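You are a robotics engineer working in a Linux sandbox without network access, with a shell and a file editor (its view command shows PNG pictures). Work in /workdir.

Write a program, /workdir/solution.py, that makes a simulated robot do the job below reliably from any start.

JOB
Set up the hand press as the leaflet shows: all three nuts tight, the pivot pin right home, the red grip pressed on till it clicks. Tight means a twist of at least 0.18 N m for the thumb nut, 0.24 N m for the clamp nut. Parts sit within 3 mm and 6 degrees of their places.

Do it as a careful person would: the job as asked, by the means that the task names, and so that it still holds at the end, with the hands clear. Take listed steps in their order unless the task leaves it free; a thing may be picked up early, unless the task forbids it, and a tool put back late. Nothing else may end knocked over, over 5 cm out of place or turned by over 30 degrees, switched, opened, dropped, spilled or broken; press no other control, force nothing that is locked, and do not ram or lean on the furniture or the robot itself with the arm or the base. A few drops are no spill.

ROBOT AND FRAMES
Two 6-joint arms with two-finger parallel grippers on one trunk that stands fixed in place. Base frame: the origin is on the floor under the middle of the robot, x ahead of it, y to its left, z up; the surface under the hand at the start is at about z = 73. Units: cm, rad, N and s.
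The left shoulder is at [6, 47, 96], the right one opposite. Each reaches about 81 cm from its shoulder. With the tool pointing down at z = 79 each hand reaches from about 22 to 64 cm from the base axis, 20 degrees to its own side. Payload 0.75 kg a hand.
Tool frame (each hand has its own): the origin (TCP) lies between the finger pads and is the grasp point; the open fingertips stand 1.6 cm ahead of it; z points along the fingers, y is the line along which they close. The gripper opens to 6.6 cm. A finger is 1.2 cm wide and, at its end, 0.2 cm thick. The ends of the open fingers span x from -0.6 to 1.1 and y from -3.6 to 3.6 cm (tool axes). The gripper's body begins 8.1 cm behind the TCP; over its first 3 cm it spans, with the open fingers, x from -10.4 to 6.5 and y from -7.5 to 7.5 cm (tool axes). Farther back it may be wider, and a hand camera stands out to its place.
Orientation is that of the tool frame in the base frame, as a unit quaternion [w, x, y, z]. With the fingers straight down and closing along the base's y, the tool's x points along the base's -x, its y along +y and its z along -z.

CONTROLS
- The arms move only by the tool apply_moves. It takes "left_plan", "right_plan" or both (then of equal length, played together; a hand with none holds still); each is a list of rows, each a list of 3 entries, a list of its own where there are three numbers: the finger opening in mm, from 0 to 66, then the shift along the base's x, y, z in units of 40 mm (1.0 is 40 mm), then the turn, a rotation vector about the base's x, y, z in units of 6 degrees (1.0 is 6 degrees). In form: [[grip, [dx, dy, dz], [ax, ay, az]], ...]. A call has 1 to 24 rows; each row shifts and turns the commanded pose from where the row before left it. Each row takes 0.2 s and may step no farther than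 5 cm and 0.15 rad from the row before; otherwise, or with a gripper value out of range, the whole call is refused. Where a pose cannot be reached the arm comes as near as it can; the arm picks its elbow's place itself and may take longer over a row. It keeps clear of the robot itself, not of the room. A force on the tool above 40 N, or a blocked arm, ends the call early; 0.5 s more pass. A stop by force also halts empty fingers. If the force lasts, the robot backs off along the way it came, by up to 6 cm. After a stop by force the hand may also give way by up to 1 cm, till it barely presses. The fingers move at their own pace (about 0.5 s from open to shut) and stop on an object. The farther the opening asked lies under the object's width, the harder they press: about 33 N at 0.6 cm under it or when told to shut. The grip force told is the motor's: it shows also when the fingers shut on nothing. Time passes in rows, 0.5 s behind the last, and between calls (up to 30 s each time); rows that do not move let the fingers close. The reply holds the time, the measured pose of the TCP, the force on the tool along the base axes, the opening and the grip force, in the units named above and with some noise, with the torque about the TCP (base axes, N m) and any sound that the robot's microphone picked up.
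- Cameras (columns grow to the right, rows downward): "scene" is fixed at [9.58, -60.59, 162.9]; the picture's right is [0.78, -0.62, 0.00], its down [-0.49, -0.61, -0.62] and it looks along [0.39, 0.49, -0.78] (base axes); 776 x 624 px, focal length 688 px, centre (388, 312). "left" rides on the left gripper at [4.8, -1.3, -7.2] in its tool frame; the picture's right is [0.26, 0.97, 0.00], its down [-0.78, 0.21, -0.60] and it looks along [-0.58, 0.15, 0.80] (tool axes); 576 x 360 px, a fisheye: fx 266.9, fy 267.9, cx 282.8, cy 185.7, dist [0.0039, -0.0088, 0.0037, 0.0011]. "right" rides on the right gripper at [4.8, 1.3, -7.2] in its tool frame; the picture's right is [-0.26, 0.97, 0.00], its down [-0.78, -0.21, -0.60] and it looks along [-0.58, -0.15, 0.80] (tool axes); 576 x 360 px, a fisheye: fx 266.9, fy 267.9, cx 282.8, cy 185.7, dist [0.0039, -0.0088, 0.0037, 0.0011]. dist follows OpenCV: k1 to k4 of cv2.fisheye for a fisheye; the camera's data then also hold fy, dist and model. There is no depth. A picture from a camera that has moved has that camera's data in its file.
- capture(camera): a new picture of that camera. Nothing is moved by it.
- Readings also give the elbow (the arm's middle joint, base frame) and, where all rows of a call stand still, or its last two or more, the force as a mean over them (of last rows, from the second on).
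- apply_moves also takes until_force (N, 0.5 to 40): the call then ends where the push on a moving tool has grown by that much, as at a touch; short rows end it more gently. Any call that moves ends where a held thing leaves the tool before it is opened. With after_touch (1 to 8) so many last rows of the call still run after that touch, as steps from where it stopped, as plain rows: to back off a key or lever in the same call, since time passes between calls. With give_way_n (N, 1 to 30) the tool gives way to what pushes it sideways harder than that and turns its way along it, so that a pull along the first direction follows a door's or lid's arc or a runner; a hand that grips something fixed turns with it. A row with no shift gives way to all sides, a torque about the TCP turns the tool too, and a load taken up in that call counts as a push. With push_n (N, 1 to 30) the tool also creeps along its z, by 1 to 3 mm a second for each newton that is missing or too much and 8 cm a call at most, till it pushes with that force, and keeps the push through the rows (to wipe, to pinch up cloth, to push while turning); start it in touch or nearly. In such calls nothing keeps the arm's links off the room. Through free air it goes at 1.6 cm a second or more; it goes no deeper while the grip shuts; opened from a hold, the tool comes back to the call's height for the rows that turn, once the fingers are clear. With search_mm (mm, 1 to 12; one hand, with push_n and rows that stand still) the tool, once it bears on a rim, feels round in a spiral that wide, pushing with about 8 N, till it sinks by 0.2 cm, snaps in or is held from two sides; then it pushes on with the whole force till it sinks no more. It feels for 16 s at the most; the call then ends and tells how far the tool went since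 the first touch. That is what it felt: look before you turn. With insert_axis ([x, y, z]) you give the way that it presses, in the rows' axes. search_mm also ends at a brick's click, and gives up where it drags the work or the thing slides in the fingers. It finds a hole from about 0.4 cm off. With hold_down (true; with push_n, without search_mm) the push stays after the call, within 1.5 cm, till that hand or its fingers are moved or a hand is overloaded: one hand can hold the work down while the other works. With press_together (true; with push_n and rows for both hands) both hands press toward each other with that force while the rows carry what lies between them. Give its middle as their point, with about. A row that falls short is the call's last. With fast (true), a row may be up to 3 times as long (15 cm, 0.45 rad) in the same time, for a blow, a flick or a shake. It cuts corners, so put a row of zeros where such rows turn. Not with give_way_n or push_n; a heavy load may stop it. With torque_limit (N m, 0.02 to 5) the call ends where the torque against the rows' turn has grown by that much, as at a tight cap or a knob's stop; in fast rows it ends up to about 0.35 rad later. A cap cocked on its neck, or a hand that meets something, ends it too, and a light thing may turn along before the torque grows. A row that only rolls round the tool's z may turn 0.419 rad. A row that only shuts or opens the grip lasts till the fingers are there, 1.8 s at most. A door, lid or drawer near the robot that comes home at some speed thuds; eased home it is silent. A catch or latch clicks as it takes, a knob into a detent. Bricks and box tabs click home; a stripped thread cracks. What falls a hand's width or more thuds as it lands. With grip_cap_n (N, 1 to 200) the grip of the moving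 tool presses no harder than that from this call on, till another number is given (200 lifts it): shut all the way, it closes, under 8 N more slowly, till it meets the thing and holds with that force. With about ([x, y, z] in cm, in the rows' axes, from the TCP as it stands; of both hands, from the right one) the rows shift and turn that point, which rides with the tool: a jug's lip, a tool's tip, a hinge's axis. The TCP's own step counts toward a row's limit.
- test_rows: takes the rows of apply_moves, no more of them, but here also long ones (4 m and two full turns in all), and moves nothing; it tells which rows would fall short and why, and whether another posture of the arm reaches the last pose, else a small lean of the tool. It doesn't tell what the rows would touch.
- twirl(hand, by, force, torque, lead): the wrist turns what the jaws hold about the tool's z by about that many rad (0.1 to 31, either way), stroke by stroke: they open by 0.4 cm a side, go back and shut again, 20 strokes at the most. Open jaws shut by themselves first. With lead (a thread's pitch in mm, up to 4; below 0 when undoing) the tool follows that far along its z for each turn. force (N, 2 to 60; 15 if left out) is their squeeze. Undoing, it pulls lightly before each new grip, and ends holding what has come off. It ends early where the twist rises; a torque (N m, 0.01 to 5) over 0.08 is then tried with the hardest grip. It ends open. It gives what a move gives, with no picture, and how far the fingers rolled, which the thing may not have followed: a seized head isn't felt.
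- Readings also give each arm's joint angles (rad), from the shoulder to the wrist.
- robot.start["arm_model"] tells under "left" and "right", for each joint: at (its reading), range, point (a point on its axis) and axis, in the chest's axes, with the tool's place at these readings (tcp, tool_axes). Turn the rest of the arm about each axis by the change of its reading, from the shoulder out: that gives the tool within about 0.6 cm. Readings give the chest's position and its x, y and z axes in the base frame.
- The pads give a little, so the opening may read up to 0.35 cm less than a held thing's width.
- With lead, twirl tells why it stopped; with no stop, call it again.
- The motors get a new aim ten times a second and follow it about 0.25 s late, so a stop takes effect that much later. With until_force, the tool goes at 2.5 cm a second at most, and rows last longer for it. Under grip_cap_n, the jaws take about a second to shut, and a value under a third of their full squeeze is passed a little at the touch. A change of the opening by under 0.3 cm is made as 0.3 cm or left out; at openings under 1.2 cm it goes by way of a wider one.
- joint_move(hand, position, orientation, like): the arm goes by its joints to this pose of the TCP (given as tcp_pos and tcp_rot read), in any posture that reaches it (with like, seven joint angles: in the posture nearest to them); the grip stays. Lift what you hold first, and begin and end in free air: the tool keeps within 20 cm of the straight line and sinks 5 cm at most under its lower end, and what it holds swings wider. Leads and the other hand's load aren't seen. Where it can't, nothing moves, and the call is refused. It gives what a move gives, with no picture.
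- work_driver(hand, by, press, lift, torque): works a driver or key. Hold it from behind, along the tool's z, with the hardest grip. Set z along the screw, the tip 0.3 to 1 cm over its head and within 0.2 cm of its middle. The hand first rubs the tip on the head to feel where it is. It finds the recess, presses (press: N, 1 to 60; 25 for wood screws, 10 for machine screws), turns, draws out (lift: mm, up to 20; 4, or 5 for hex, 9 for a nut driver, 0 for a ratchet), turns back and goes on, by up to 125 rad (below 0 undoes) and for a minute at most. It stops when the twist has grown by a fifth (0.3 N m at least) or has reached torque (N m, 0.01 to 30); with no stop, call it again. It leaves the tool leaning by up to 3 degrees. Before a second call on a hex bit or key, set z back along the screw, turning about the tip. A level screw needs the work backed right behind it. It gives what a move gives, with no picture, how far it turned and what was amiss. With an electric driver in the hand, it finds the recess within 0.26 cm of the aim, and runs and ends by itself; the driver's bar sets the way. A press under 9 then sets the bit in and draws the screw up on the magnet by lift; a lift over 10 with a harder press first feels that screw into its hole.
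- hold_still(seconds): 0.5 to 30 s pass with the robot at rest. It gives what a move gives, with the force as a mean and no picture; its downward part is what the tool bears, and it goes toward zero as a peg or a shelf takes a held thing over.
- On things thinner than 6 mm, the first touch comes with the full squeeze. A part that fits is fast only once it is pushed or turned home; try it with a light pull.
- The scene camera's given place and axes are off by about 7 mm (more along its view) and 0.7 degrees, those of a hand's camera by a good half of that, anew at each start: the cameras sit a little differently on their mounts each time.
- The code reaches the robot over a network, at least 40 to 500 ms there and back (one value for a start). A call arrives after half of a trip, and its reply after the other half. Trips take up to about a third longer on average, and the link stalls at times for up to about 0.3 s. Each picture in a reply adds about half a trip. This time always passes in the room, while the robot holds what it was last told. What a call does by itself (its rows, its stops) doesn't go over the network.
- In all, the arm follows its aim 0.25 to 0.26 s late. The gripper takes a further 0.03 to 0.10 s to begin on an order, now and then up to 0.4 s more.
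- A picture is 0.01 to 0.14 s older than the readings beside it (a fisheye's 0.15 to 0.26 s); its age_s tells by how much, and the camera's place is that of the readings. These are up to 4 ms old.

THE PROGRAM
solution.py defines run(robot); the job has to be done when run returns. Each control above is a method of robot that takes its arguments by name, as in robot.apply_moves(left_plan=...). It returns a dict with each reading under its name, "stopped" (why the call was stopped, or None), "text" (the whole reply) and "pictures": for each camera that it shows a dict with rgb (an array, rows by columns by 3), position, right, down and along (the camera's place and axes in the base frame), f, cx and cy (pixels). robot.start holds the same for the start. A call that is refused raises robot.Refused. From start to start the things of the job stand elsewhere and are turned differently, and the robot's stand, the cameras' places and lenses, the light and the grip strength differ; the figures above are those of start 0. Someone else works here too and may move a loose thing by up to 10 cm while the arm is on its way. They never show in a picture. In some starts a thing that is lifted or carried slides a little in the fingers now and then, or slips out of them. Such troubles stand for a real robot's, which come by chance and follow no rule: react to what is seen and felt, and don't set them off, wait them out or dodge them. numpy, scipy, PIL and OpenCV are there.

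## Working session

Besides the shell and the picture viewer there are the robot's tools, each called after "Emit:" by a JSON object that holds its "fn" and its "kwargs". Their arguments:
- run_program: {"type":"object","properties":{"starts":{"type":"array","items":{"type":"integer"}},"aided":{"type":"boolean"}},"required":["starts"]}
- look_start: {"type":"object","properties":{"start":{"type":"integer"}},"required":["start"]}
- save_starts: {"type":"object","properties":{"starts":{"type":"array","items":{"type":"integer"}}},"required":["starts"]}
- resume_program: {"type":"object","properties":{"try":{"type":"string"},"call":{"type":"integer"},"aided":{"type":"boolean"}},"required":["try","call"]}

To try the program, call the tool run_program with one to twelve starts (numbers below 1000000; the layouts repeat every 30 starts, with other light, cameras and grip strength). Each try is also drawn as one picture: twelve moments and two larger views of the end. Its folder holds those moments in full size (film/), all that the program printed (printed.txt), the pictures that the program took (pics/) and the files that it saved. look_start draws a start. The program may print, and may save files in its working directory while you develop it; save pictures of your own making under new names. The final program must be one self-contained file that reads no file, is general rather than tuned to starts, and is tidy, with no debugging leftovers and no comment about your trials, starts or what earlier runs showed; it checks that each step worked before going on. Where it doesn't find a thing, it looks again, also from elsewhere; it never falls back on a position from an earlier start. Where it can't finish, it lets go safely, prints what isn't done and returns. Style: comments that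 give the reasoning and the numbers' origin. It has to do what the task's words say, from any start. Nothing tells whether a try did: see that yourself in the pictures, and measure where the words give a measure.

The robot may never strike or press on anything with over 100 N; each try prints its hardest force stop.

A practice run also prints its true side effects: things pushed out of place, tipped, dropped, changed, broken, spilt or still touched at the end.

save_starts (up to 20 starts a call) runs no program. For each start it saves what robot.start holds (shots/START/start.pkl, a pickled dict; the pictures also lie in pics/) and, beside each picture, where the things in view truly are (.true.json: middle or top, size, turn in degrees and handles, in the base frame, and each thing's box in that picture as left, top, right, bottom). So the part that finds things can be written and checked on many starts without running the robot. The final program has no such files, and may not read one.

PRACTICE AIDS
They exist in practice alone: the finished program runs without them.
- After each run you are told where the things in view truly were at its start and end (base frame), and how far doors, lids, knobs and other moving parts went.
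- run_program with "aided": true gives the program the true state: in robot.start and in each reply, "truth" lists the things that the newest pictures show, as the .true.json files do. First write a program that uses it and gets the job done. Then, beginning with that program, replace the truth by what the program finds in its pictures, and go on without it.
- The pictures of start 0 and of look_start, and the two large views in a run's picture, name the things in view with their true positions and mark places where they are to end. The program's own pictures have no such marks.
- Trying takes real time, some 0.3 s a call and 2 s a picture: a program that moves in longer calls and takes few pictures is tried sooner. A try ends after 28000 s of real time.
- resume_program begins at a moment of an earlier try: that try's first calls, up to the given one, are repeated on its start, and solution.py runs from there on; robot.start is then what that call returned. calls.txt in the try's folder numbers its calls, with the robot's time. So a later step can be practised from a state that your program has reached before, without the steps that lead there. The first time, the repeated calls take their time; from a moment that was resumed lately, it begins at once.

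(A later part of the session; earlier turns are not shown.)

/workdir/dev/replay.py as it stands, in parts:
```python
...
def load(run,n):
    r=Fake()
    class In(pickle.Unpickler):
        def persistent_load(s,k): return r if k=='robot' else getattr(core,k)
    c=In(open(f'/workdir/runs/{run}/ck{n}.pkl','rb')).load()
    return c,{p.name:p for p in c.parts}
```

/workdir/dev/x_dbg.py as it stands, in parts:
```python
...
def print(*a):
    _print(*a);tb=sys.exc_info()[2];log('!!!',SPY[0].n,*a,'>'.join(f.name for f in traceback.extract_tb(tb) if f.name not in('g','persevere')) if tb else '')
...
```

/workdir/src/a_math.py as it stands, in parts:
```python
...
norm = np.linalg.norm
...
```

Emit:
{"fn": "run_program", "kwargs": {"starts": [210,211,212,213,215,216,217,218,219,221,222,223]}}

```text
start 210: the program ran to its end; ended at 3074 s after 1768 calls; force stops 0; side effects: none; picture: runs/048_start210/film.png
truly, at the start (base frame, cm): lower die middle [46.7, -17.2, 75.1], turned 100.0 degrees; guide fence middle [31.4, -1.8, 74.5], turned 38.0 degrees; square spacer middle [54.0, 5.8, 76.6], turned -36.0 degrees; press head middle [53.7, 15.7, 78.2], turned 112.0 degrees; thick washer middle [34.5, 8.5, 74.9], turned -90.0 degrees; return spring middle [62.1, -39.2, 75.0], turned 162.0 degrees; press ram middle [61.8, -30.6, 78.5], turned -141.0 degrees; press lever middle [53.3, -31.8, 77.6], turned -85.0 degrees; pivot pin middle [34.5, -36.1, 75.5], turned -44.0 degrees; thumb nut middle [40.9, 11.2, 74.5], turned 126.0 degrees; thumb nut middle [41.6, -25.5, 74.5], turned 14.0 degrees; clamp nut middle [30.5, 27.4, 74.9], turned -167.0 degrees; lever grip middle [47.8, -27.4, 77.1], turned 4.0 degrees; press work board middle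 [45.5, -7.5, 75.4], turned -90.0 degrees; press base middle [50.5, -7.5, 82.5], turned -90.0 degrees
truly, at the end (base frame, cm): lower die middle [45.6, -7.4, 76.0], turned -140.0 degrees; guide fence middle [49.1, -7.3, 76.5], turned 90.0 degrees; square spacer middle [56.0, -7.4, 78.6], turned -89.0 degrees; press head middle [50.7, -7.3, 85.7], turned -91.0 degrees; thick washer middle [56.1, -7.5, 90.0], turned -102.0 degrees; return spring middle [45.6, -7.3, 85.3], turned 155.0 degrees; press ram middle [45.6, -7.2, 83.0], turned -147.0 degrees; press lever middle [47.1, -7.2, 91.3], turned -92.0 degrees; pivot pin middle [50.3, -7.8, 88.5], turned 15.0 degrees; thumb nut middle [49.1, -12.4, 77.7], turned 109.0 degrees; thumb nut middle [49.2, -2.4, 77.7], turned 34.0 degrees; clamp nut middle [56.0, -7.4, 91.2], turned -151.0 degrees; lever grip middle [43.7, -7.1, 94.3], turned 19.0 degrees; leaflet middle [77.8, -33.0, 86.3], turned -91.0 degrees
Setback: the fence slipped out.
Setback: the right thumb nut is no longer where it was.
The press is set up.

start 211: the program ran to its end; ended at 2937 s after 1702 calls; force stops 0; side effects: none; picture: runs/048_start211/film.png
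truly, at the start (base frame, cm): lower die middle [29.2, -8.3, 75.1], turned 48.0 degrees; guide fence middle [26.9, 15.0, 73.6], turned 85.0 degrees; square spacer middle [54.6, 13.6, 76.6], turned -11.0 degrees; press head middle [66.3, 16.7, 77.8], turned 34.0 degrees; thick washer middle [34.5, 18.5, 74.9], turned -90.0 degrees; return spring middle [51.4, -27.9, 75.0], turned -166.0 degrees; press ram middle [61.9, -29.4, 78.5], turned 24.0 degrees; press lever middle [53.3, -21.8, 77.6], turned -85.0 degrees; pivot pin middle [34.5, -26.1, 75.5], turned -37.0 degrees; thumb nut middle [38.7, 12.5, 74.5], turned -20.0 degrees; thumb nut middle [49.3, -8.2, 74.5], turned -3.0 degrees; clamp nut middle [34.4, 36.8, 74.9], turned -48.0 degrees; lever grip middle [38.3, -15.2, 77.1], turned 178.0 degrees; press work board middle [45.5, 2.5, 75.4], turned -90.0 degrees; press base middle [50.5, 2.5, 82.5], turned -90.0 degrees
truly, at the end (base frame, cm): lower die middle [45.6, 2.5, 76.0], turned 85.0 degrees; guide fence middle [49.1, 2.5, 76.5], turned -90.0 degrees; square spacer middle [56.1, 2.5, 78.6], turned 0.0 degrees; press head middle [50.8, 2.6, 85.7], turned -91.0 degrees; thick washer middle [56.2, 2.5, 90.0], turned -129.0 degrees; return spring middle [45.6, 2.6, 85.3], turned -122.0 degrees; press ram middle [45.6, 2.7, 83.0], turned 43.0 degrees; press lever middle [47.2, 2.7, 91.3], turned -92.0 degrees; pivot pin middle [50.3, 2.1, 88.5], turned 3.0 degrees; thumb nut middle [49.1, -2.5, 77.7], turned 6.0 degrees; thumb nut middle [49.2, 7.5, 77.7], turned -30.0 degrees; clamp nut middle [56.1, 2.5, 91.2], turned 44.0 degrees; lever grip middle [43.7, 2.8, 94.3], turned 155.0 degrees
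The press is set up.

start 212: the program ran to its end; ended at 2943 s after 1696 calls; force stops 0; side effects: none; picture: runs/048_start212/film.png
truly, at the start (base frame, cm): lower die middle [42.0, -48.9, 74.2], turned 176.0 degrees; guide fence middle [31.4, -4.1, 74.5], turned 97.0 degrees; square spacer middle [49.3, 10.8, 76.6], turned -13.0 degrees; press head middle [50.4, 25.5, 78.2], turned -157.0 degrees; thick washer middle [29.5, 8.5, 74.9], turned -90.0 degrees; return spring middle [52.6, -17.5, 75.0], turned 82.0 degrees; press ram middle [56.7, -24.3, 78.5], turned -79.0 degrees; press lever middle [48.3, -31.8, 77.6], turned -85.0 degrees; pivot pin middle [29.5, -36.1, 75.5], turned -44.0 degrees; thumb nut middle [44.0, 4.1, 74.5], turned 33.0 degrees; thumb nut middle [42.7, -19.7, 74.5], turned -106.0 degrees; clamp nut middle [34.0, 16.8, 74.9], turned -31.0 degrees; lever grip middle [36.4, -27.0, 77.1], turned -139.0 degrees; press base middle [45.5, -7.5, 82.5], turned -90.0 degrees; press work board middle [40.5, -7.5, 75.4], turned -90.0 degrees; leaflet middle [73.6, -35.8, 86.3], turned -82.0 degrees
truly, at the end (base frame, cm): lower die middle [40.5, -7.6, 76.0], turned -21.0 degrees; guide fence middle [44.2, -7.8, 76.5], turned 89.0 degrees; square spacer middle [50.9, -7.9, 78.6], turned -92.0 degrees; press head middle [45.6, -7.8, 85.7], turned -91.0 degrees; thick washer middle [51.1, -7.9, 90.0], turned -92.0 degrees; return spring middle [40.5, -7.7, 85.3], turned 25.0 degrees; press ram middle [40.5, -7.7, 83.0], turned -76.0 degrees; press lever middle [42.0, -7.6, 91.3], turned -93.0 degrees; pivot pin middle [45.1, -8.2, 88.5], turned 10.0 degrees; thumb nut middle [43.9, -12.7, 77.7], turned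 -25.0 degrees; thumb nut middle [44.2, -2.7, 77.7], turned -150.0 degrees; clamp nut middle [51.0, -7.9, 91.2], turned -5.0 degrees; lever grip middle [38.5, -7.5, 94.3], turned -128.0 degrees; leaflet middle [73.6, -35.8, 86.3], turned -82.0 degrees
Setback: the spacer is no longer where it was.
Setback: the left thumb nut isn't between the fingers.
The press is set up.

start 213: the program ran to its end; ended at 3324 s after 2086 calls; force stops 0; side effects: none; picture: runs/048_start213/film.png
truly, at the start (base frame, cm): lower die middle [42.2, -37.2, 75.1], turned 31.0 degrees; guide fence middle [38.0, -1.5, 74.5], turned 64.0 degrees; square spacer middle [66.2, 18.6, 76.6], turned -161.0 degrees; press head middle [60.3, 27.9, 78.2], turned -76.0 degrees; thick washer middle [39.5, 13.5, 74.9], turned -90.0 degrees; return spring middle [59.5, -13.7, 75.0], turned -15.0 degrees; press ram middle [56.0, -34.3, 78.5], turned 47.0 degrees; press lever middle [58.3, -26.8, 77.6], turned -85.0 degrees; pivot pin middle [39.5, -31.1, 75.5], turned -44.0 degrees; thumb nut middle [51.7, 11.3, 74.5], turned 126.0 degrees; thumb nut middle [42.9, -13.5, 74.5], turned -45.0 degrees; clamp nut middle [37.5, 28.5, 74.9], turned -36.0 degrees; lever grip middle [45.5, -22.4, 77.1], turned 144.0 degrees; press work board middle [50.5, -2.5, 75.4], turned -90.0 degrees; press base middle [55.5, -2.5, 82.5], turned -90.0 degrees
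truly, at the end (base frame, cm): lower die middle [50.5, -2.6, 76.0], turned -174.0 degrees; guide fence middle [54.1, -2.7, 76.5], turned 89.0 degrees; square spacer middle [61.0, -2.7, 78.6], turned 89.0 degrees; press head middle [55.7, -2.5, 85.7], turned -92.0 degrees; thick washer middle [61.0, -2.7, 90.0], turned -49.0 degrees; return spring middle [50.5, -2.4, 85.3], turned -10.0 degrees; press ram middle [50.6, -2.3, 83.0], turned 46.0 degrees; press lever middle [52.1, -2.4, 91.3], turned -93.0 degrees; pivot pin middle [55.2, -3.0, 88.5], turned 3.0 degrees; thumb nut middle [54.2, 2.4, 77.7], turned 128.0 degrees; thumb nut middle [54.0, -7.6, 77.7], turned -80.0 degrees; clamp nut middle [61.0, -2.7, 91.2], turned -22.0 degrees; lever grip middle [48.7, -2.2, 94.3], turned 118.0 degrees
Setback: the washer sits askew in the fingers.
The press is set up.

start 215: the program ran to its end; ended at 5213 s after 3371 calls; force stops 0; side effects: none; picture: runs/048_start215/film.png
truly, at the start (base frame, cm): lower die middle [26.8, -6.7, 74.3], turned 90.0 degrees; guide fence middle [33.6, 7.7, 74.5], turned 131.0 degrees; square spacer middle [66.6, 12.9, 74.6], turned -61.0 degrees; press head middle [56.7, 33.3, 78.2], turned 109.0 degrees; thick washer middle [34.5, 18.5, 74.9], turned -90.0 degrees; return spring middle [58.8, -7.6, 75.0], turned -73.0 degrees; press ram middle [52.1, -12.7, 78.5], turned 25.0 degrees; press lever middle [53.3, -21.8, 77.6], turned -85.0 degrees; pivot pin middle [34.5, -26.1, 75.5], turned -39.0 degrees; thumb nut middle [50.4, 12.6, 74.5], turned -17.0 degrees; thumb nut middle [42.3, -9.2, 74.5], turned 103.0 degrees; clamp nut middle [27.9, 17.6, 74.6], turned -134.0 degrees; lever grip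 middle [39.5, -15.5, 77.1], turned 67.0 degrees; press work board middle [45.5, 2.5, 75.4], turned -90.0 degrees; press base middle [50.5, 2.5, 82.5], turned -90.0 degrees
truly, at the end (base frame, cm): lower die middle [45.4, 2.4, 76.0], turned -127.0 degrees; guide fence middle [49.0, 2.4, 76.5], turned 90.0 degrees; square spacer middle [55.9, 2.4, 78.6], turned -2.0 degrees; press head middle [50.5, 2.3, 85.6], turned -90.0 degrees; thick washer middle [55.8, 2.4, 90.0], turned 84.0 degrees; return spring middle [58.8, -7.6, 75.0], turned -73.0 degrees; press ram middle [40.5, -29.1, 74.9], turned 166.0 degrees; press lever middle [53.3, -21.8, 77.6], turned -85.0 degrees; pivot pin middle [34.5, -26.2, 75.5], turned -36.0 degrees; thumb nut middle [48.9, 7.4, 77.7], turned -43.0 degrees; thumb nut middle [48.9, -2.6, 77.7], turned -27.0 degrees; clamp nut middle [32.4, -5.6, 74.9], turned -160.0 degrees; lever grip middle [39.5, -15.5, 77.1], turned 66.0 degrees; leaflet middle [75.2, -27.3, 86.3], turned -94.0 degrees
Setback: the spacer is no longer where it was.
Setback: the right thumb nut isn't between the fingers.
Setback: the clamp nut is no longer where it was.
Setback: the clamp nut won't go in.
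Setback: no room above the place.
Setback: the clamp nut won't go in.
Setback: the clamp nut won't go in.
Setback: the clamp nut won't go in.
Setback: the clamp nut won't go in.
Setback: the clamp nut won't go in.
Setback: the clamp nut won't go in.
Setback: the clamp nut won't go in.
Not done: fit the clamp nut; fit the spring; fit the ram; fit the lever; fit the pivot pin; fit the red grip.

start 216: the program ran to its end; ended at 4016 s after 2397 calls; force stops 3, the hardest at 40 N; side effects: none; picture: runs/048_start216/film.png
truly, at the start (base frame, cm): lower die middle [35.2, -33.5, 75.1], turned -170.0 degrees; guide fence middle [36.6, 3.8, 74.5], turned 78.0 degrees; square spacer middle [68.7, 12.9, 76.3], turned -133.0 degrees; press head middle [56.9, 26.3, 78.2], turned -108.0 degrees; thick washer middle [39.5, 13.5, 74.9], turned -90.0 degrees; return spring middle [64.7, -21.2, 75.0], turned 96.0 degrees; press ram middle [56.2, -13.4, 78.5], turned 54.0 degrees; press lever middle [58.3, -26.8, 77.6], turned -85.0 degrees; pivot pin middle [39.5, -31.1, 75.5], turned -37.0 degrees; thumb nut middle [54.0, 14.7, 74.5], turned 128.0 degrees; thumb nut middle [48.5, -13.2, 74.5], turned 106.0 degrees; clamp nut middle [39.7, 19.7, 74.9], turned -178.0 degrees; lever grip middle [47.8, -30.1, 77.1], turned -44.0 degrees; press work board middle [50.5, -2.5, 75.4], turned -90.0 degrees; press base middle [55.5, -2.5, 82.5], turned -90.0 degrees
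truly, at the end (base frame, cm): lower die middle [50.8, -2.2, 76.0], turned 2.0 degrees; guide fence middle [54.4, -2.1, 76.5], turned 90.0 degrees; square spacer middle [61.2, -2.3, 78.6], turned 89.0 degrees; press head middle [55.9, -2.1, 85.7], turned -91.0 degrees; thick washer middle [61.3, -2.3, 90.0], turned -95.0 degrees; return spring middle [50.8, -2.0, 85.3], turned 108.0 degrees; press ram middle [50.8, -2.0, 83.0], turned 59.0 degrees; press lever middle [52.3, -2.0, 91.3], turned -93.0 degrees; pivot pin middle [55.5, -2.6, 88.5], turned -6.0 degrees; thumb nut middle [54.4, 2.8, 77.7], turned 60.0 degrees; thumb nut middle [54.3, -7.2, 77.7], turned 99.0 degrees; clamp nut middle [61.2, -2.2, 91.2], turned 64.0 degrees; lever grip middle [48.9, -1.8, 94.3], turned -62.0 degrees
Setback: the right thumb nut is no longer where it was.
Setback: the right thumb nut isn't between the fingers.
Setback: the right thumb nut isn't between the fingers.
The press is set up.

start 217: the program ran to its end; ended at 2789 s after 1629 calls; force stops 0; side effects: none; picture: runs/048_start217/film.png
truly, at the start (base frame, cm): lower die middle [43.1, 8.3, 75.1], turned -80.0 degrees; guide fence middle [23.1, -20.1, 74.3], turned -80.0 degrees; square spacer middle [52.0, 29.5, 76.6], turned -112.0 degrees; press head middle [52.6, 16.9, 78.2], turned -77.0 degrees; thick washer middle [29.5, 13.5, 74.9], turned -90.0 degrees; return spring middle [50.9, -39.1, 75.0], turned 100.0 degrees; press ram middle [53.1, -22.8, 78.5], turned -146.0 degrees; press lever middle [48.3, -26.8, 77.6], turned -85.0 degrees; pivot pin middle [29.5, -31.1, 75.5], turned -38.0 degrees; thumb nut middle [37.8, 14.4, 74.5], turned -97.0 degrees; thumb nut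 middle [35.4, -21.0, 74.5], turned -18.0 degrees; clamp nut middle [32.1, 18.4, 74.9], turned -90.0 degrees; lever grip middle [36.0, -29.1, 77.1], turned -10.0 degrees; press base middle [45.5, -2.5, 82.5], turned -90.0 degrees; press work board middle [40.5, -2.5, 75.4], turned -90.0 degrees; leaflet middle [74.1, -25.4, 86.3], turned -93.0 degrees
truly, at the end (base frame, cm): lower die middle [41.0, -2.4, 76.0], turned -53.0 degrees; guide fence middle [44.6, -2.3, 76.5], turned -90.0 degrees; square spacer middle [51.5, -2.3, 78.6], turned -89.0 degrees; press head middle [46.2, -2.2, 85.7], turned -90.0 degrees; thick washer middle [51.5, -2.3, 90.0], turned -108.0 degrees; return spring middle [41.1, -2.3, 85.3], turned 40.0 degrees; press ram middle [41.1, -2.2, 83.0], turned -141.0 degrees; press lever middle [42.6, -2.2, 91.3], turned -92.0 degrees; pivot pin middle [45.8, -2.7, 88.5], turned 0.0 degrees; thumb nut middle [44.6, 2.7, 77.7], turned -148.0 degrees; thumb nut middle [44.7, -7.3, 77.7], turned -89.0 degrees; clamp nut middle [51.5, -2.3, 91.2], turned 18.0 degrees; lever grip middle [39.2, -2.1, 94.3], turned 52.0 degrees; leaflet middle [74.1, -25.4, 86.3], turned -93.0 degrees
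The press is set up.

start 218: the program ran to its end; ended at 3534 s after 1996 calls; force stops 0; side effects: none; picture: runs/048_start218/film.png
truly, at the start (base frame, cm): lower die middle [39.2, 3.9, 75.1], turned 52.0 degrees; guide fence middle [32.4, -2.3, 74.5], turned 101.0 degrees; square spacer middle [64.9, -4.1, 75.7], turned -161.0 degrees; press head middle [51.4, 27.4, 78.2], turned -170.0 degrees; thick washer middle [34.5, 8.5, 74.9], turned -90.0 degrees; return spring middle [64.4, 6.4, 74.1], turned 178.0 degrees; press ram middle [64.0, -40.3, 77.6], turned -88.0 degrees; press lever middle [53.3, -31.8, 77.6], turned -85.0 degrees; pivot pin middle [34.5, -36.1, 75.5], turned -44.0 degrees; thumb nut middle [43.3, 15.7, 74.5], turned -92.0 degrees; thumb nut middle [37.5, -16.9, 74.5], turned -126.0 degrees; clamp nut middle [35.7, 29.0, 74.9], turned -64.0 degrees; lever grip middle [44.6, -27.5, 77.1], turned 105.0 degrees; press work board middle [45.5, -7.5, 75.4], turned -90.0 degrees; press base middle [50.5, -7.5, 82.5], turned -90.0 degrees
truly, at the end (base frame, cm): lower die middle [45.6, -8.4, 76.0], turned 50.0 degrees; guide fence middle [49.2, -8.4, 76.5], turned 92.0 degrees; square spacer middle [56.0, -8.0, 78.6], turned -177.0 degrees; press head middle [50.7, -8.2, 85.7], turned -88.0 degrees; thick washer middle [56.1, -8.0, 90.0], turned -108.0 degrees; return spring middle [45.6, -8.4, 85.3], turned 165.0 degrees; press ram middle [45.6, -8.3, 83.0], turned -110.0 degrees; press lever middle [47.1, -8.2, 91.3], turned -89.0 degrees; pivot pin middle [50.3, -8.7, 88.5], turned 22.0 degrees; thumb nut middle [48.9, -3.3, 77.7], turned -74.0 degrees; thumb nut middle [49.3, -13.3, 77.7], turned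 15.0 degrees; clamp nut middle [56.0, -8.0, 91.2], turned 161.0 degrees; lever grip middle [43.7, -8.3, 94.3], turned 120.0 degrees; tape measure middle [47.2, 70.8, 74.0], turned 130.0 degrees
Setback: the spacer isn't where it was left.
Setback: the fence slipped out.
Setback: the die slipped out.
Setback: the right thumb nut slipped out.
The press is set up.

start 219: the program ran to its end; ended at 3848 s after 1914 calls; force stops 0; side effects: none; picture: runs/048_start219/film.png
truly, at the start (base frame, cm): lower die middle [29.4, -11.9, 75.1], turned -144.0 degrees; guide fence middle [33.2, 8.6, 74.5], turned -78.0 degrees; square spacer middle [62.1, 4.0, 76.6], turned 9.0 degrees; press head middle [61.7, 25.3, 78.2], turned 140.0 degrees; thick washer middle [34.5, 18.5, 74.9], turned -90.0 degrees; return spring middle [60.9, -9.1, 75.0], turned 174.0 degrees; press ram middle [58.2, -17.5, 78.5], turned 21.0 degrees; press lever middle [53.3, -21.8, 77.6], turned -85.0 degrees; pivot pin middle [34.5, -26.1, 75.5], turned -44.0 degrees; thumb nut middle [42.0, 21.1, 74.5], turned 33.0 degrees; thumb nut middle [42.7, -9.3, 74.5], turned -166.0 degrees; clamp nut middle [39.8, 35.2, 74.9], turned 104.0 degrees; lever grip middle [50.2, -17.7, 77.1], turned 165.0 degrees; press work board middle [45.5, 2.5, 75.4], turned -90.0 degrees; press base middle [50.5, 2.5, 82.5], turned -90.0 degrees
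truly, at the end (base frame, cm): lower die middle [45.4, 2.5, 76.0], turned -93.0 degrees; guide fence middle [48.9, 2.5, 76.5], turned -89.0 degrees; square spacer middle [55.9, 2.6, 78.6], turned -88.0 degrees; press head middle [50.5, 2.6, 85.7], turned -90.0 degrees; thick washer middle [55.9, 2.6, 90.0], turned -130.0 degrees; return spring middle [45.4, 2.6, 85.3], turned -152.0 degrees; press ram middle [45.4, 2.6, 83.0], turned 30.0 degrees; press lever middle [46.9, 2.6, 91.3], turned -91.0 degrees; pivot pin middle [50.1, 2.1, 88.5], turned 14.0 degrees; thumb nut middle [48.9, 7.5, 77.7], turned -48.0 degrees; thumb nut middle [49.0, -2.5, 77.7], turned -147.0 degrees; clamp nut middle [55.8, 2.6, 91.2], turned -141.0 degrees; lever grip middle [43.5, 2.7, 94.3], turned -143.0 degrees
Setback: the left thumb nut isn't between the fingers.
Setback: the left thumb nut isn't between the fingers.
Setback: the clamp nut is no longer where it was.
The press is set up.

start 221: the program ran to its end; ended at 3140 s after 1869 calls; force stops 0; side effects: press pin is still touched; picture: runs/048_start221/film.png
truly, at the start (base frame, cm): lower die middle [37.7, -34.4, 75.1], turned -15.0 degrees; guide fence middle [35.5, 9.7, 74.5], turned 55.0 degrees; square spacer middle [59.0, 16.3, 76.6], turned 33.0 degrees; press head middle [57.9, 28.3, 78.2], turned -151.0 degrees; thick washer middle [34.5, 18.5, 74.9], turned -90.0 degrees; return spring middle [65.2, -14.2, 74.0], turned -83.0 degrees; press ram middle [57.6, -34.3, 78.5], turned -118.0 degrees; press lever middle [53.3, -21.8, 77.6], turned -85.0 degrees; pivot pin middle [34.5, -26.1, 75.5], turned -44.0 degrees; thumb nut middle [40.8, 19.0, 74.5], turned 121.0 degrees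; thumb nut middle [46.0, -10.4, 74.5], turned 166.0 degrees; clamp nut middle [29.8, 31.8, 74.9], turned -109.0 degrees; lever grip middle [47.8, -17.3, 77.1], turned -87.0 degrees; press work board middle [45.5, 2.5, 75.4], turned -90.0 degrees; press base middle [50.5, 2.5, 82.5], turned -90.0 degrees
truly, at the end (base frame, cm): lower die middle [45.5, 2.5, 76.0], turned 162.0 degrees; guide fence middle [49.0, 2.5, 76.5], turned 91.0 degrees; square spacer middle [55.9, 2.5, 78.6], turned -1.0 degrees; press head middle [50.6, 2.4, 85.7], turned -90.0 degrees; return spring middle [45.4, 2.4, 85.3], turned 53.0 degrees; press ram middle [45.5, 2.4, 83.0], turned -1.0 degrees; press lever middle [47.0, 2.5, 91.3], turned -92.0 degrees; pivot pin middle [51.3, -2.7, 110.9], turned -33.0 degrees; thumb nut middle [49.1, -2.5, 77.7], turned 89.0 degrees; thumb nut middle [49.0, 7.5, 77.7], turned -162.0 degrees; clamp nut middle [55.9, 2.5, 91.2], turned 2.0 degrees; lever grip middle [48.1, -17.0, 77.1], turned -87.0 degrees; press base middle [50.4, 2.5, 82.5], turned -90.0 degrees; press work board middle [45.5, 2.5, 75.4], turned -90.0 degrees; leaflet middle [76.1, -22.5, 86.3], turned -89.0 degrees
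Setback: the ram slipped out.
Setback: the pivot pin sits askew in the fingers.
Setback: there is no place to put the pivot pin down.
Setback: there is no place to put the pivot pin down.
Setback: there is no place to put the pivot pin down.
Setback: there is no place to put the pivot pin down.
Setback: there is no place to put the pivot pin down.
Setback: there is no place to put the pivot pin down.
Setback: there is no place to put the pivot pin down.
Setback: there is no place to put the pivot pin down.
Setback: there is no place to put the pivot pin down.
Not done: fit the pivot pin; fit the red grip.
Setback: there is no place to put the pivot pin down.
Setback: there is no place to put the pivot pin down.
Setback: there is no place to put the pivot pin down.
Setback: there is no place to put the pivot pin down.
Setback: there is no place to put the pivot pin down.
Setback: there is no place to put the pivot pin down.
Setback: there is no place to put the pivot pin down.
Setback: there is no place to put the pivot pin down.
Setback: there is no place to put the pivot pin down.
Setback: there is no place to put the pivot pin down.

start 222: the program ran to its end; ended at 3892 s after 2272 calls; force stops 0; side effects: none; picture: runs/048_start222/film.png
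truly, at the start (base frame, cm): lower die middle [34.2, 15.0, 75.1], turned -3.0 degrees; guide fence middle [35.7, -5.6, 74.5], turned -125.0 degrees; square spacer middle [58.0, -10.9, 76.6], turned -95.0 degrees; press head middle [64.6, 26.3, 78.2], turned -63.0 degrees; thick washer middle [39.5, 18.5, 74.9], turned -90.0 degrees; return spring middle [66.7, -15.2, 75.0], turned 177.0 degrees; press ram middle [60.7, -26.8, 78.5], turned -131.0 degrees; press lever middle [58.3, -21.8, 77.6], turned -85.0 degrees; pivot pin middle [39.5, -26.1, 75.5], turned -44.0 degrees; thumb nut middle [41.6, 23.0, 74.5], turned 140.0 degrees; thumb nut middle [52.9, -7.3, 74.5], turned 91.0 degrees; clamp nut middle [35.0, 26.3, 74.9], turned 59.0 degrees; lever grip middle [54.3, -16.3, 77.1], turned 39.0 degrees; press work board middle [50.5, 2.5, 75.4], turned -90.0 degrees; press base middle [55.5, 2.5, 82.5], turned -90.0 degrees
truly, at the end (base frame, cm): lower die middle [51.0, 2.6, 76.0], turned -16.0 degrees; guide fence middle [54.5, 2.4, 76.5], turned -93.0 degrees; square spacer middle [61.5, 2.2, 78.6], turned -92.0 degrees; press head middle [56.1, 2.4, 85.7], turned -92.0 degrees; return spring middle [50.9, 2.7, 85.3], turned -166.0 degrees; press ram middle [51.0, 2.6, 83.0], turned -81.0 degrees; press lever middle [52.5, 2.6, 91.3], turned -94.0 degrees; pivot pin middle [55.7, 1.9, 88.5], turned -1.0 degrees; thumb nut middle [54.7, 7.4, 77.7], turned 127.0 degrees; thumb nut middle [54.4, -2.5, 77.7], turned 45.0 degrees; clamp nut middle [61.4, 2.2, 91.2], turned -70.0 degrees; lever grip middle [49.1, 2.8, 94.3], turned 85.0 degrees
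The press is set up.

start 223: the program ran to its end; ended at 3327 s after 1920 calls; force stops 0; side effects: none; picture: runs/048_start223/film.png
truly, at the start (base frame, cm): lower die middle [35.1, 10.1, 75.1], turned 108.0 degrees; guide fence middle [30.5, -1.9, 74.5], turned -68.0 degrees; square spacer middle [67.2, 14.0, 74.6], turned -8.0 degrees; press head middle [54.8, 24.2, 78.2], turned -101.0 degrees; thick washer middle [34.5, 18.5, 74.9], turned -90.0 degrees; return spring middle [59.7, -12.1, 75.0], turned -176.0 degrees; press ram middle [66.7, -33.9, 74.9], turned 72.0 degrees; press lever middle [53.3, -21.8, 77.6], turned -85.0 degrees; pivot pin middle [34.5, -26.1, 75.5], turned -38.0 degrees; thumb nut middle [50.4, 16.9, 74.5], turned -53.0 degrees; thumb nut middle [46.9, -12.5, 74.5], turned 86.0 degrees; clamp nut middle [33.8, 35.8, 74.9], turned -70.0 degrees; lever grip middle [41.8, -18.6, 77.1], turned -97.0 degrees; press work board middle [45.5, 2.5, 75.4], turned -90.0 degrees; press base middle [50.5, 2.5, 82.5], turned -90.0 degrees; leaflet middle [78.6, -21.5, 86.3], turned -83.0 degrees
truly, at the end (base frame, cm): lower die middle [45.2, 2.5, 76.0], turned 137.0 degrees; guide fence middle [48.8, 2.6, 76.5], turned -89.0 degrees; square spacer middle [55.7, 2.6, 78.6], turned -179.0 degrees; press head middle [50.4, 2.6, 85.7], turned -90.0 degrees; thick washer middle [55.7, 2.6, 90.0], turned 73.0 degrees; return spring middle [45.2, 2.6, 85.3], turned -168.0 degrees; press ram middle [45.3, 2.5, 83.0], turned -11.0 degrees; press lever middle [46.8, 2.6, 91.3], turned -91.0 degrees; pivot pin middle [49.9, 2.1, 88.5], turned -179.0 degrees; thumb nut middle [48.8, -2.5, 77.7], turned -110.0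 degrees; thumb nut middle [48.7, 7.5, 77.7], turned 135.0 degrees; clamp nut middle [55.7, 2.6, 91.2], turned 44.0 degrees; lever grip middle [43.3, 2.6, 94.3], turned -43.0 degrees
Setback: the clamp nut is no longer where it was.
Setback: the ram isn't between the fingers.
Setback: the pivot pin sits askew in the fingers.
The press is set up.
```

```bash
cd /workdir; ls runs/048_start215 runs/048_start221; ls runs/048_start215/pics | wc -l; ls runs/048_start215/pics | tail -4; sed -n '1,3p;1500,1503p' runs/048_start215/calls.txt | cut -c1-400; tail -5 runs/048_start221/calls.txt | cut -c1-300; cat dev/synth.py | head -60
```

```text
runs/048_start215:
calls.txt
film
film.png
pics
printed.txt
solution.py

runs/048_start221:
calls.txt
film
film.png
pics
printed.txt
solution.py
754
975_left.json
975_left.png
990_left.json
990_left.png
1 4.4 s joint_move
2 5.3 s apply_moves
3 7.2 s joint_move
1500 2599.4 s apply_moves
1501 2600.3 s apply_moves
1502 2601.1 s apply_moves
1503 2602.0 s apply_moves
1865 3136.3 s apply_moves
1866 3137.1 s apply_moves
1867 3138.0 s apply_moves
1868 3138.8 s apply_moves
1869 3139.7 s apply_moves
from replay import *
import pm
exec(open('/workdir/dev/x_truth.py').read().split('def draw')[0])
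import copy
_B=Thing('base',BASE,np.eye(4));_P=pickle.dumps((_B,list_parts(_B)))
def _lp(base):
    b,P=pickle.loads(_P)
    for p,q in zip(P,_Q):
        p.shape=q.shape
        if p.host is b: p.host=base
    return P
_Q=list_parts(_B);core.list_parts=_lp
def cell(s,cls=None):
    r=Fake();r.start=pickle.load(open(f'/workdir/shots/{s}/start.pkl','rb'));c=(cls or Hands)(r)
    T=pm.truth(s)
    B=[t for t in T if t['name']=='press base'] or [dict(name='press base',centre=np.add([t for t in T if t['name']=='press work board'][0]['centre'],[5,0,0]))]
    T=T+B;o=np.array([*B[0]['centre'][:2],73.9])
    for a in c.arms: a.guess=shifted(a.stand,-o);setq(a,a.parked)
    P=from_truth(c,c.parts,T);c.ground=c.lay_out_room();c.o=o
    return c,P
def setq(a,q):
    M=a.stand@forward(q);a.readings[a.side+'_tcp_pos']=M[:3,3];a.readings[a.side+'_tcp_rot']=np.roll(Rotation.from_matrix(M[:3,:3]).as_quat(),1)
```

View /workdir/runs/048_start215/film.png

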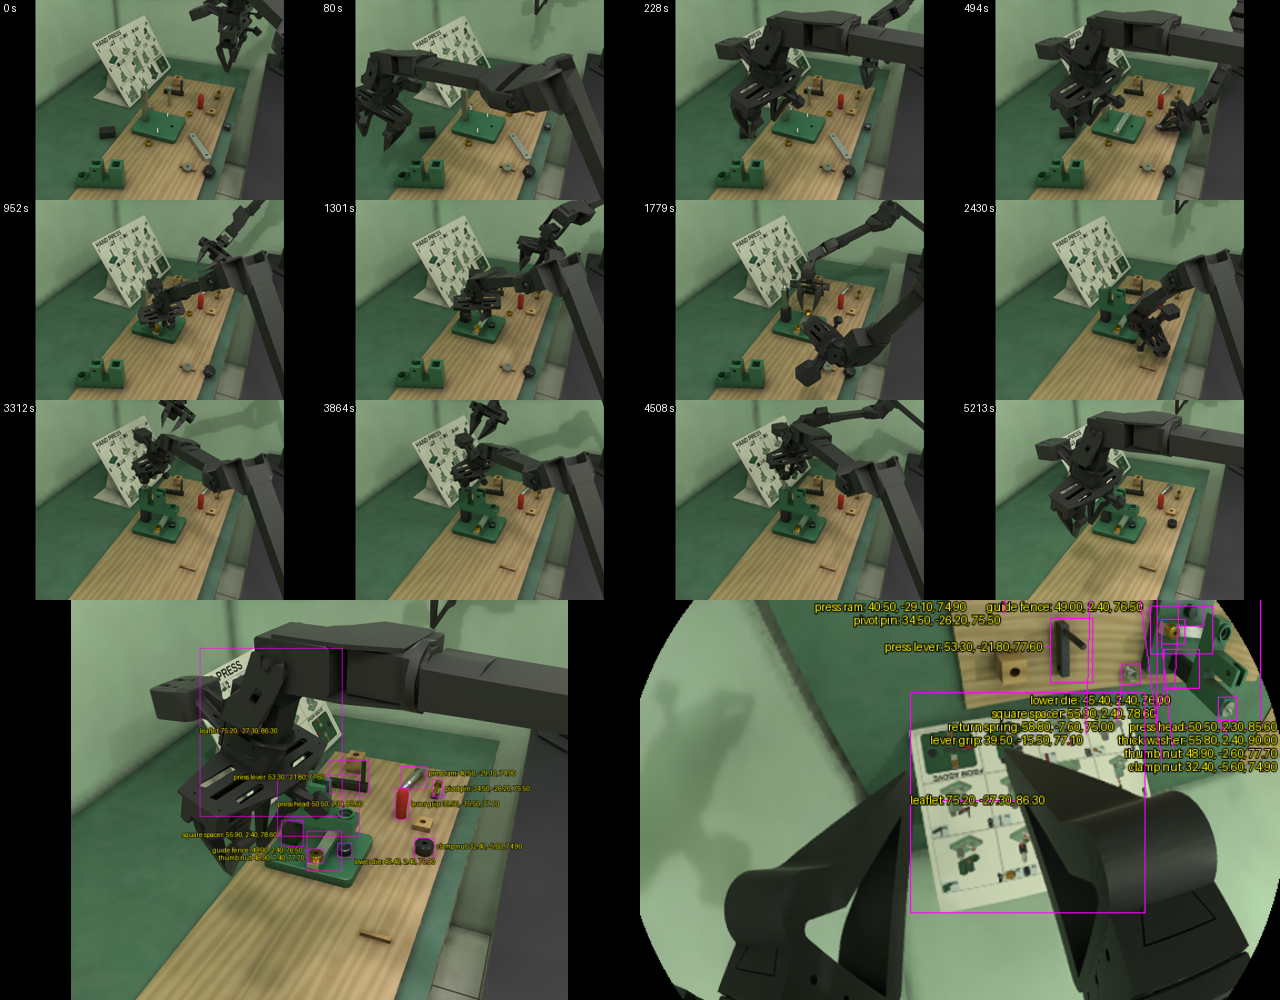

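```bash
cd /workdir; cat runs/048_start215/pics/990_left.json | tr -d ' \n' | cut -c1-600; echo; cat > tmp/crop.py <<'E'
import json,glob,sys,cv2,numpy as np
def crops(run,at,a,b,maxd=36,n=8,half=55):
    fs=sorted(glob.glob(f'runs/{run}/pics/*t.json'),key=lambda f:int(f.split('/')[-1].split('_')[0]));out=[]
    for f in fs:
        i=int(f.split('/')[-1].split('_')[0])
        if not a<=i<=b: continue
        j=json.load(open(f));d=np.array(at)-j['position'];v=np.array([d@j['right'],d@j['down'],d@j['along']])
        r=np.linalg.norm(v);th=np.arccos(v[2]/r);u=np.array([283,186])+267*th*v[:2]/np.linalg.norm(v[:2])
        if r<maxd and 20<u[0]<556 and 20<u[1]<340:
            im=cv2.imread(f[:-4]+'png');c=cv2.resize(cv2.getRectSubPix(im,(2*half,2*half),tuple(u.tolist())),(260,260),interpolation=cv2.INTER_CUBIC)
            c=np.uint8(255*(c/255)**.6);cv2.putText(c,str(i),(3,14),0,.5,(0,255,255));out.append(c)
    print(len(out));return [out[k] for k in np.unique(np.linspace(0,len(out)-1,n).round().astype(int))]
if __name__=='__main__':
  I=crops('048_start215',[27.9,17.6,74.6],0,400,45,3)+crops('048_start215',[27.9,17.6,74.6],1250,1600,45,9)+crops('048_start215',[32.4,-5.6,74.9],3300,3400,36,3)
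  fs=sorted(glob.glob('runs/048_start221/pics/*t.png'),key=lambda f:int(f.split('/')[-1].split('_')[0]));print(fs[-8:])
  I+=[np.zeros_like(I[0])]*(-len(I)%5);A=np.vstack([np.hstack(I[k:k+5]) for k in range(0,len(I),5)])
  cv2.imwrite('tmp/a.jpg',A)
  J=[np.uint8(255*(cv2.imread(f)/255)**.7) for f in fs[-4:]];cv2.imwrite('tmp/b.jpg',np.vstack([np.hstack(J[:2]),np.hstack(J[2:])]))
E
python3 tmp/crop.py
```

```text
{"position":[32.0,25.0,97.93],"right":[-0.7151,-0.4131,-0.5638],"down":[-0.2252,0.8999,-0.3735],"along":[0.6617,-0.1402,-0.7365],"f":266.9,"cx":282.8,"cy":185.7,"fy":267.9,"dist":[0.0039,-0.0088,0.0037,0.0011],"model":"fisheye","age_s":0.173}

22
13
2
['runs/048_start221/pics/1893_left.png', 'runs/048_start221/pics/1894_right.png', 'runs/048_start221/pics/1902_left.png', 'runs/048_start221/pics/1903_right.png', 'runs/048_start221/pics/1910_left.png', 'runs/048_start221/pics/1911_right.png', 'runs/048_start221/pics/1918_left.png', 'runs/048_start221/pics/1919_right.png']
```

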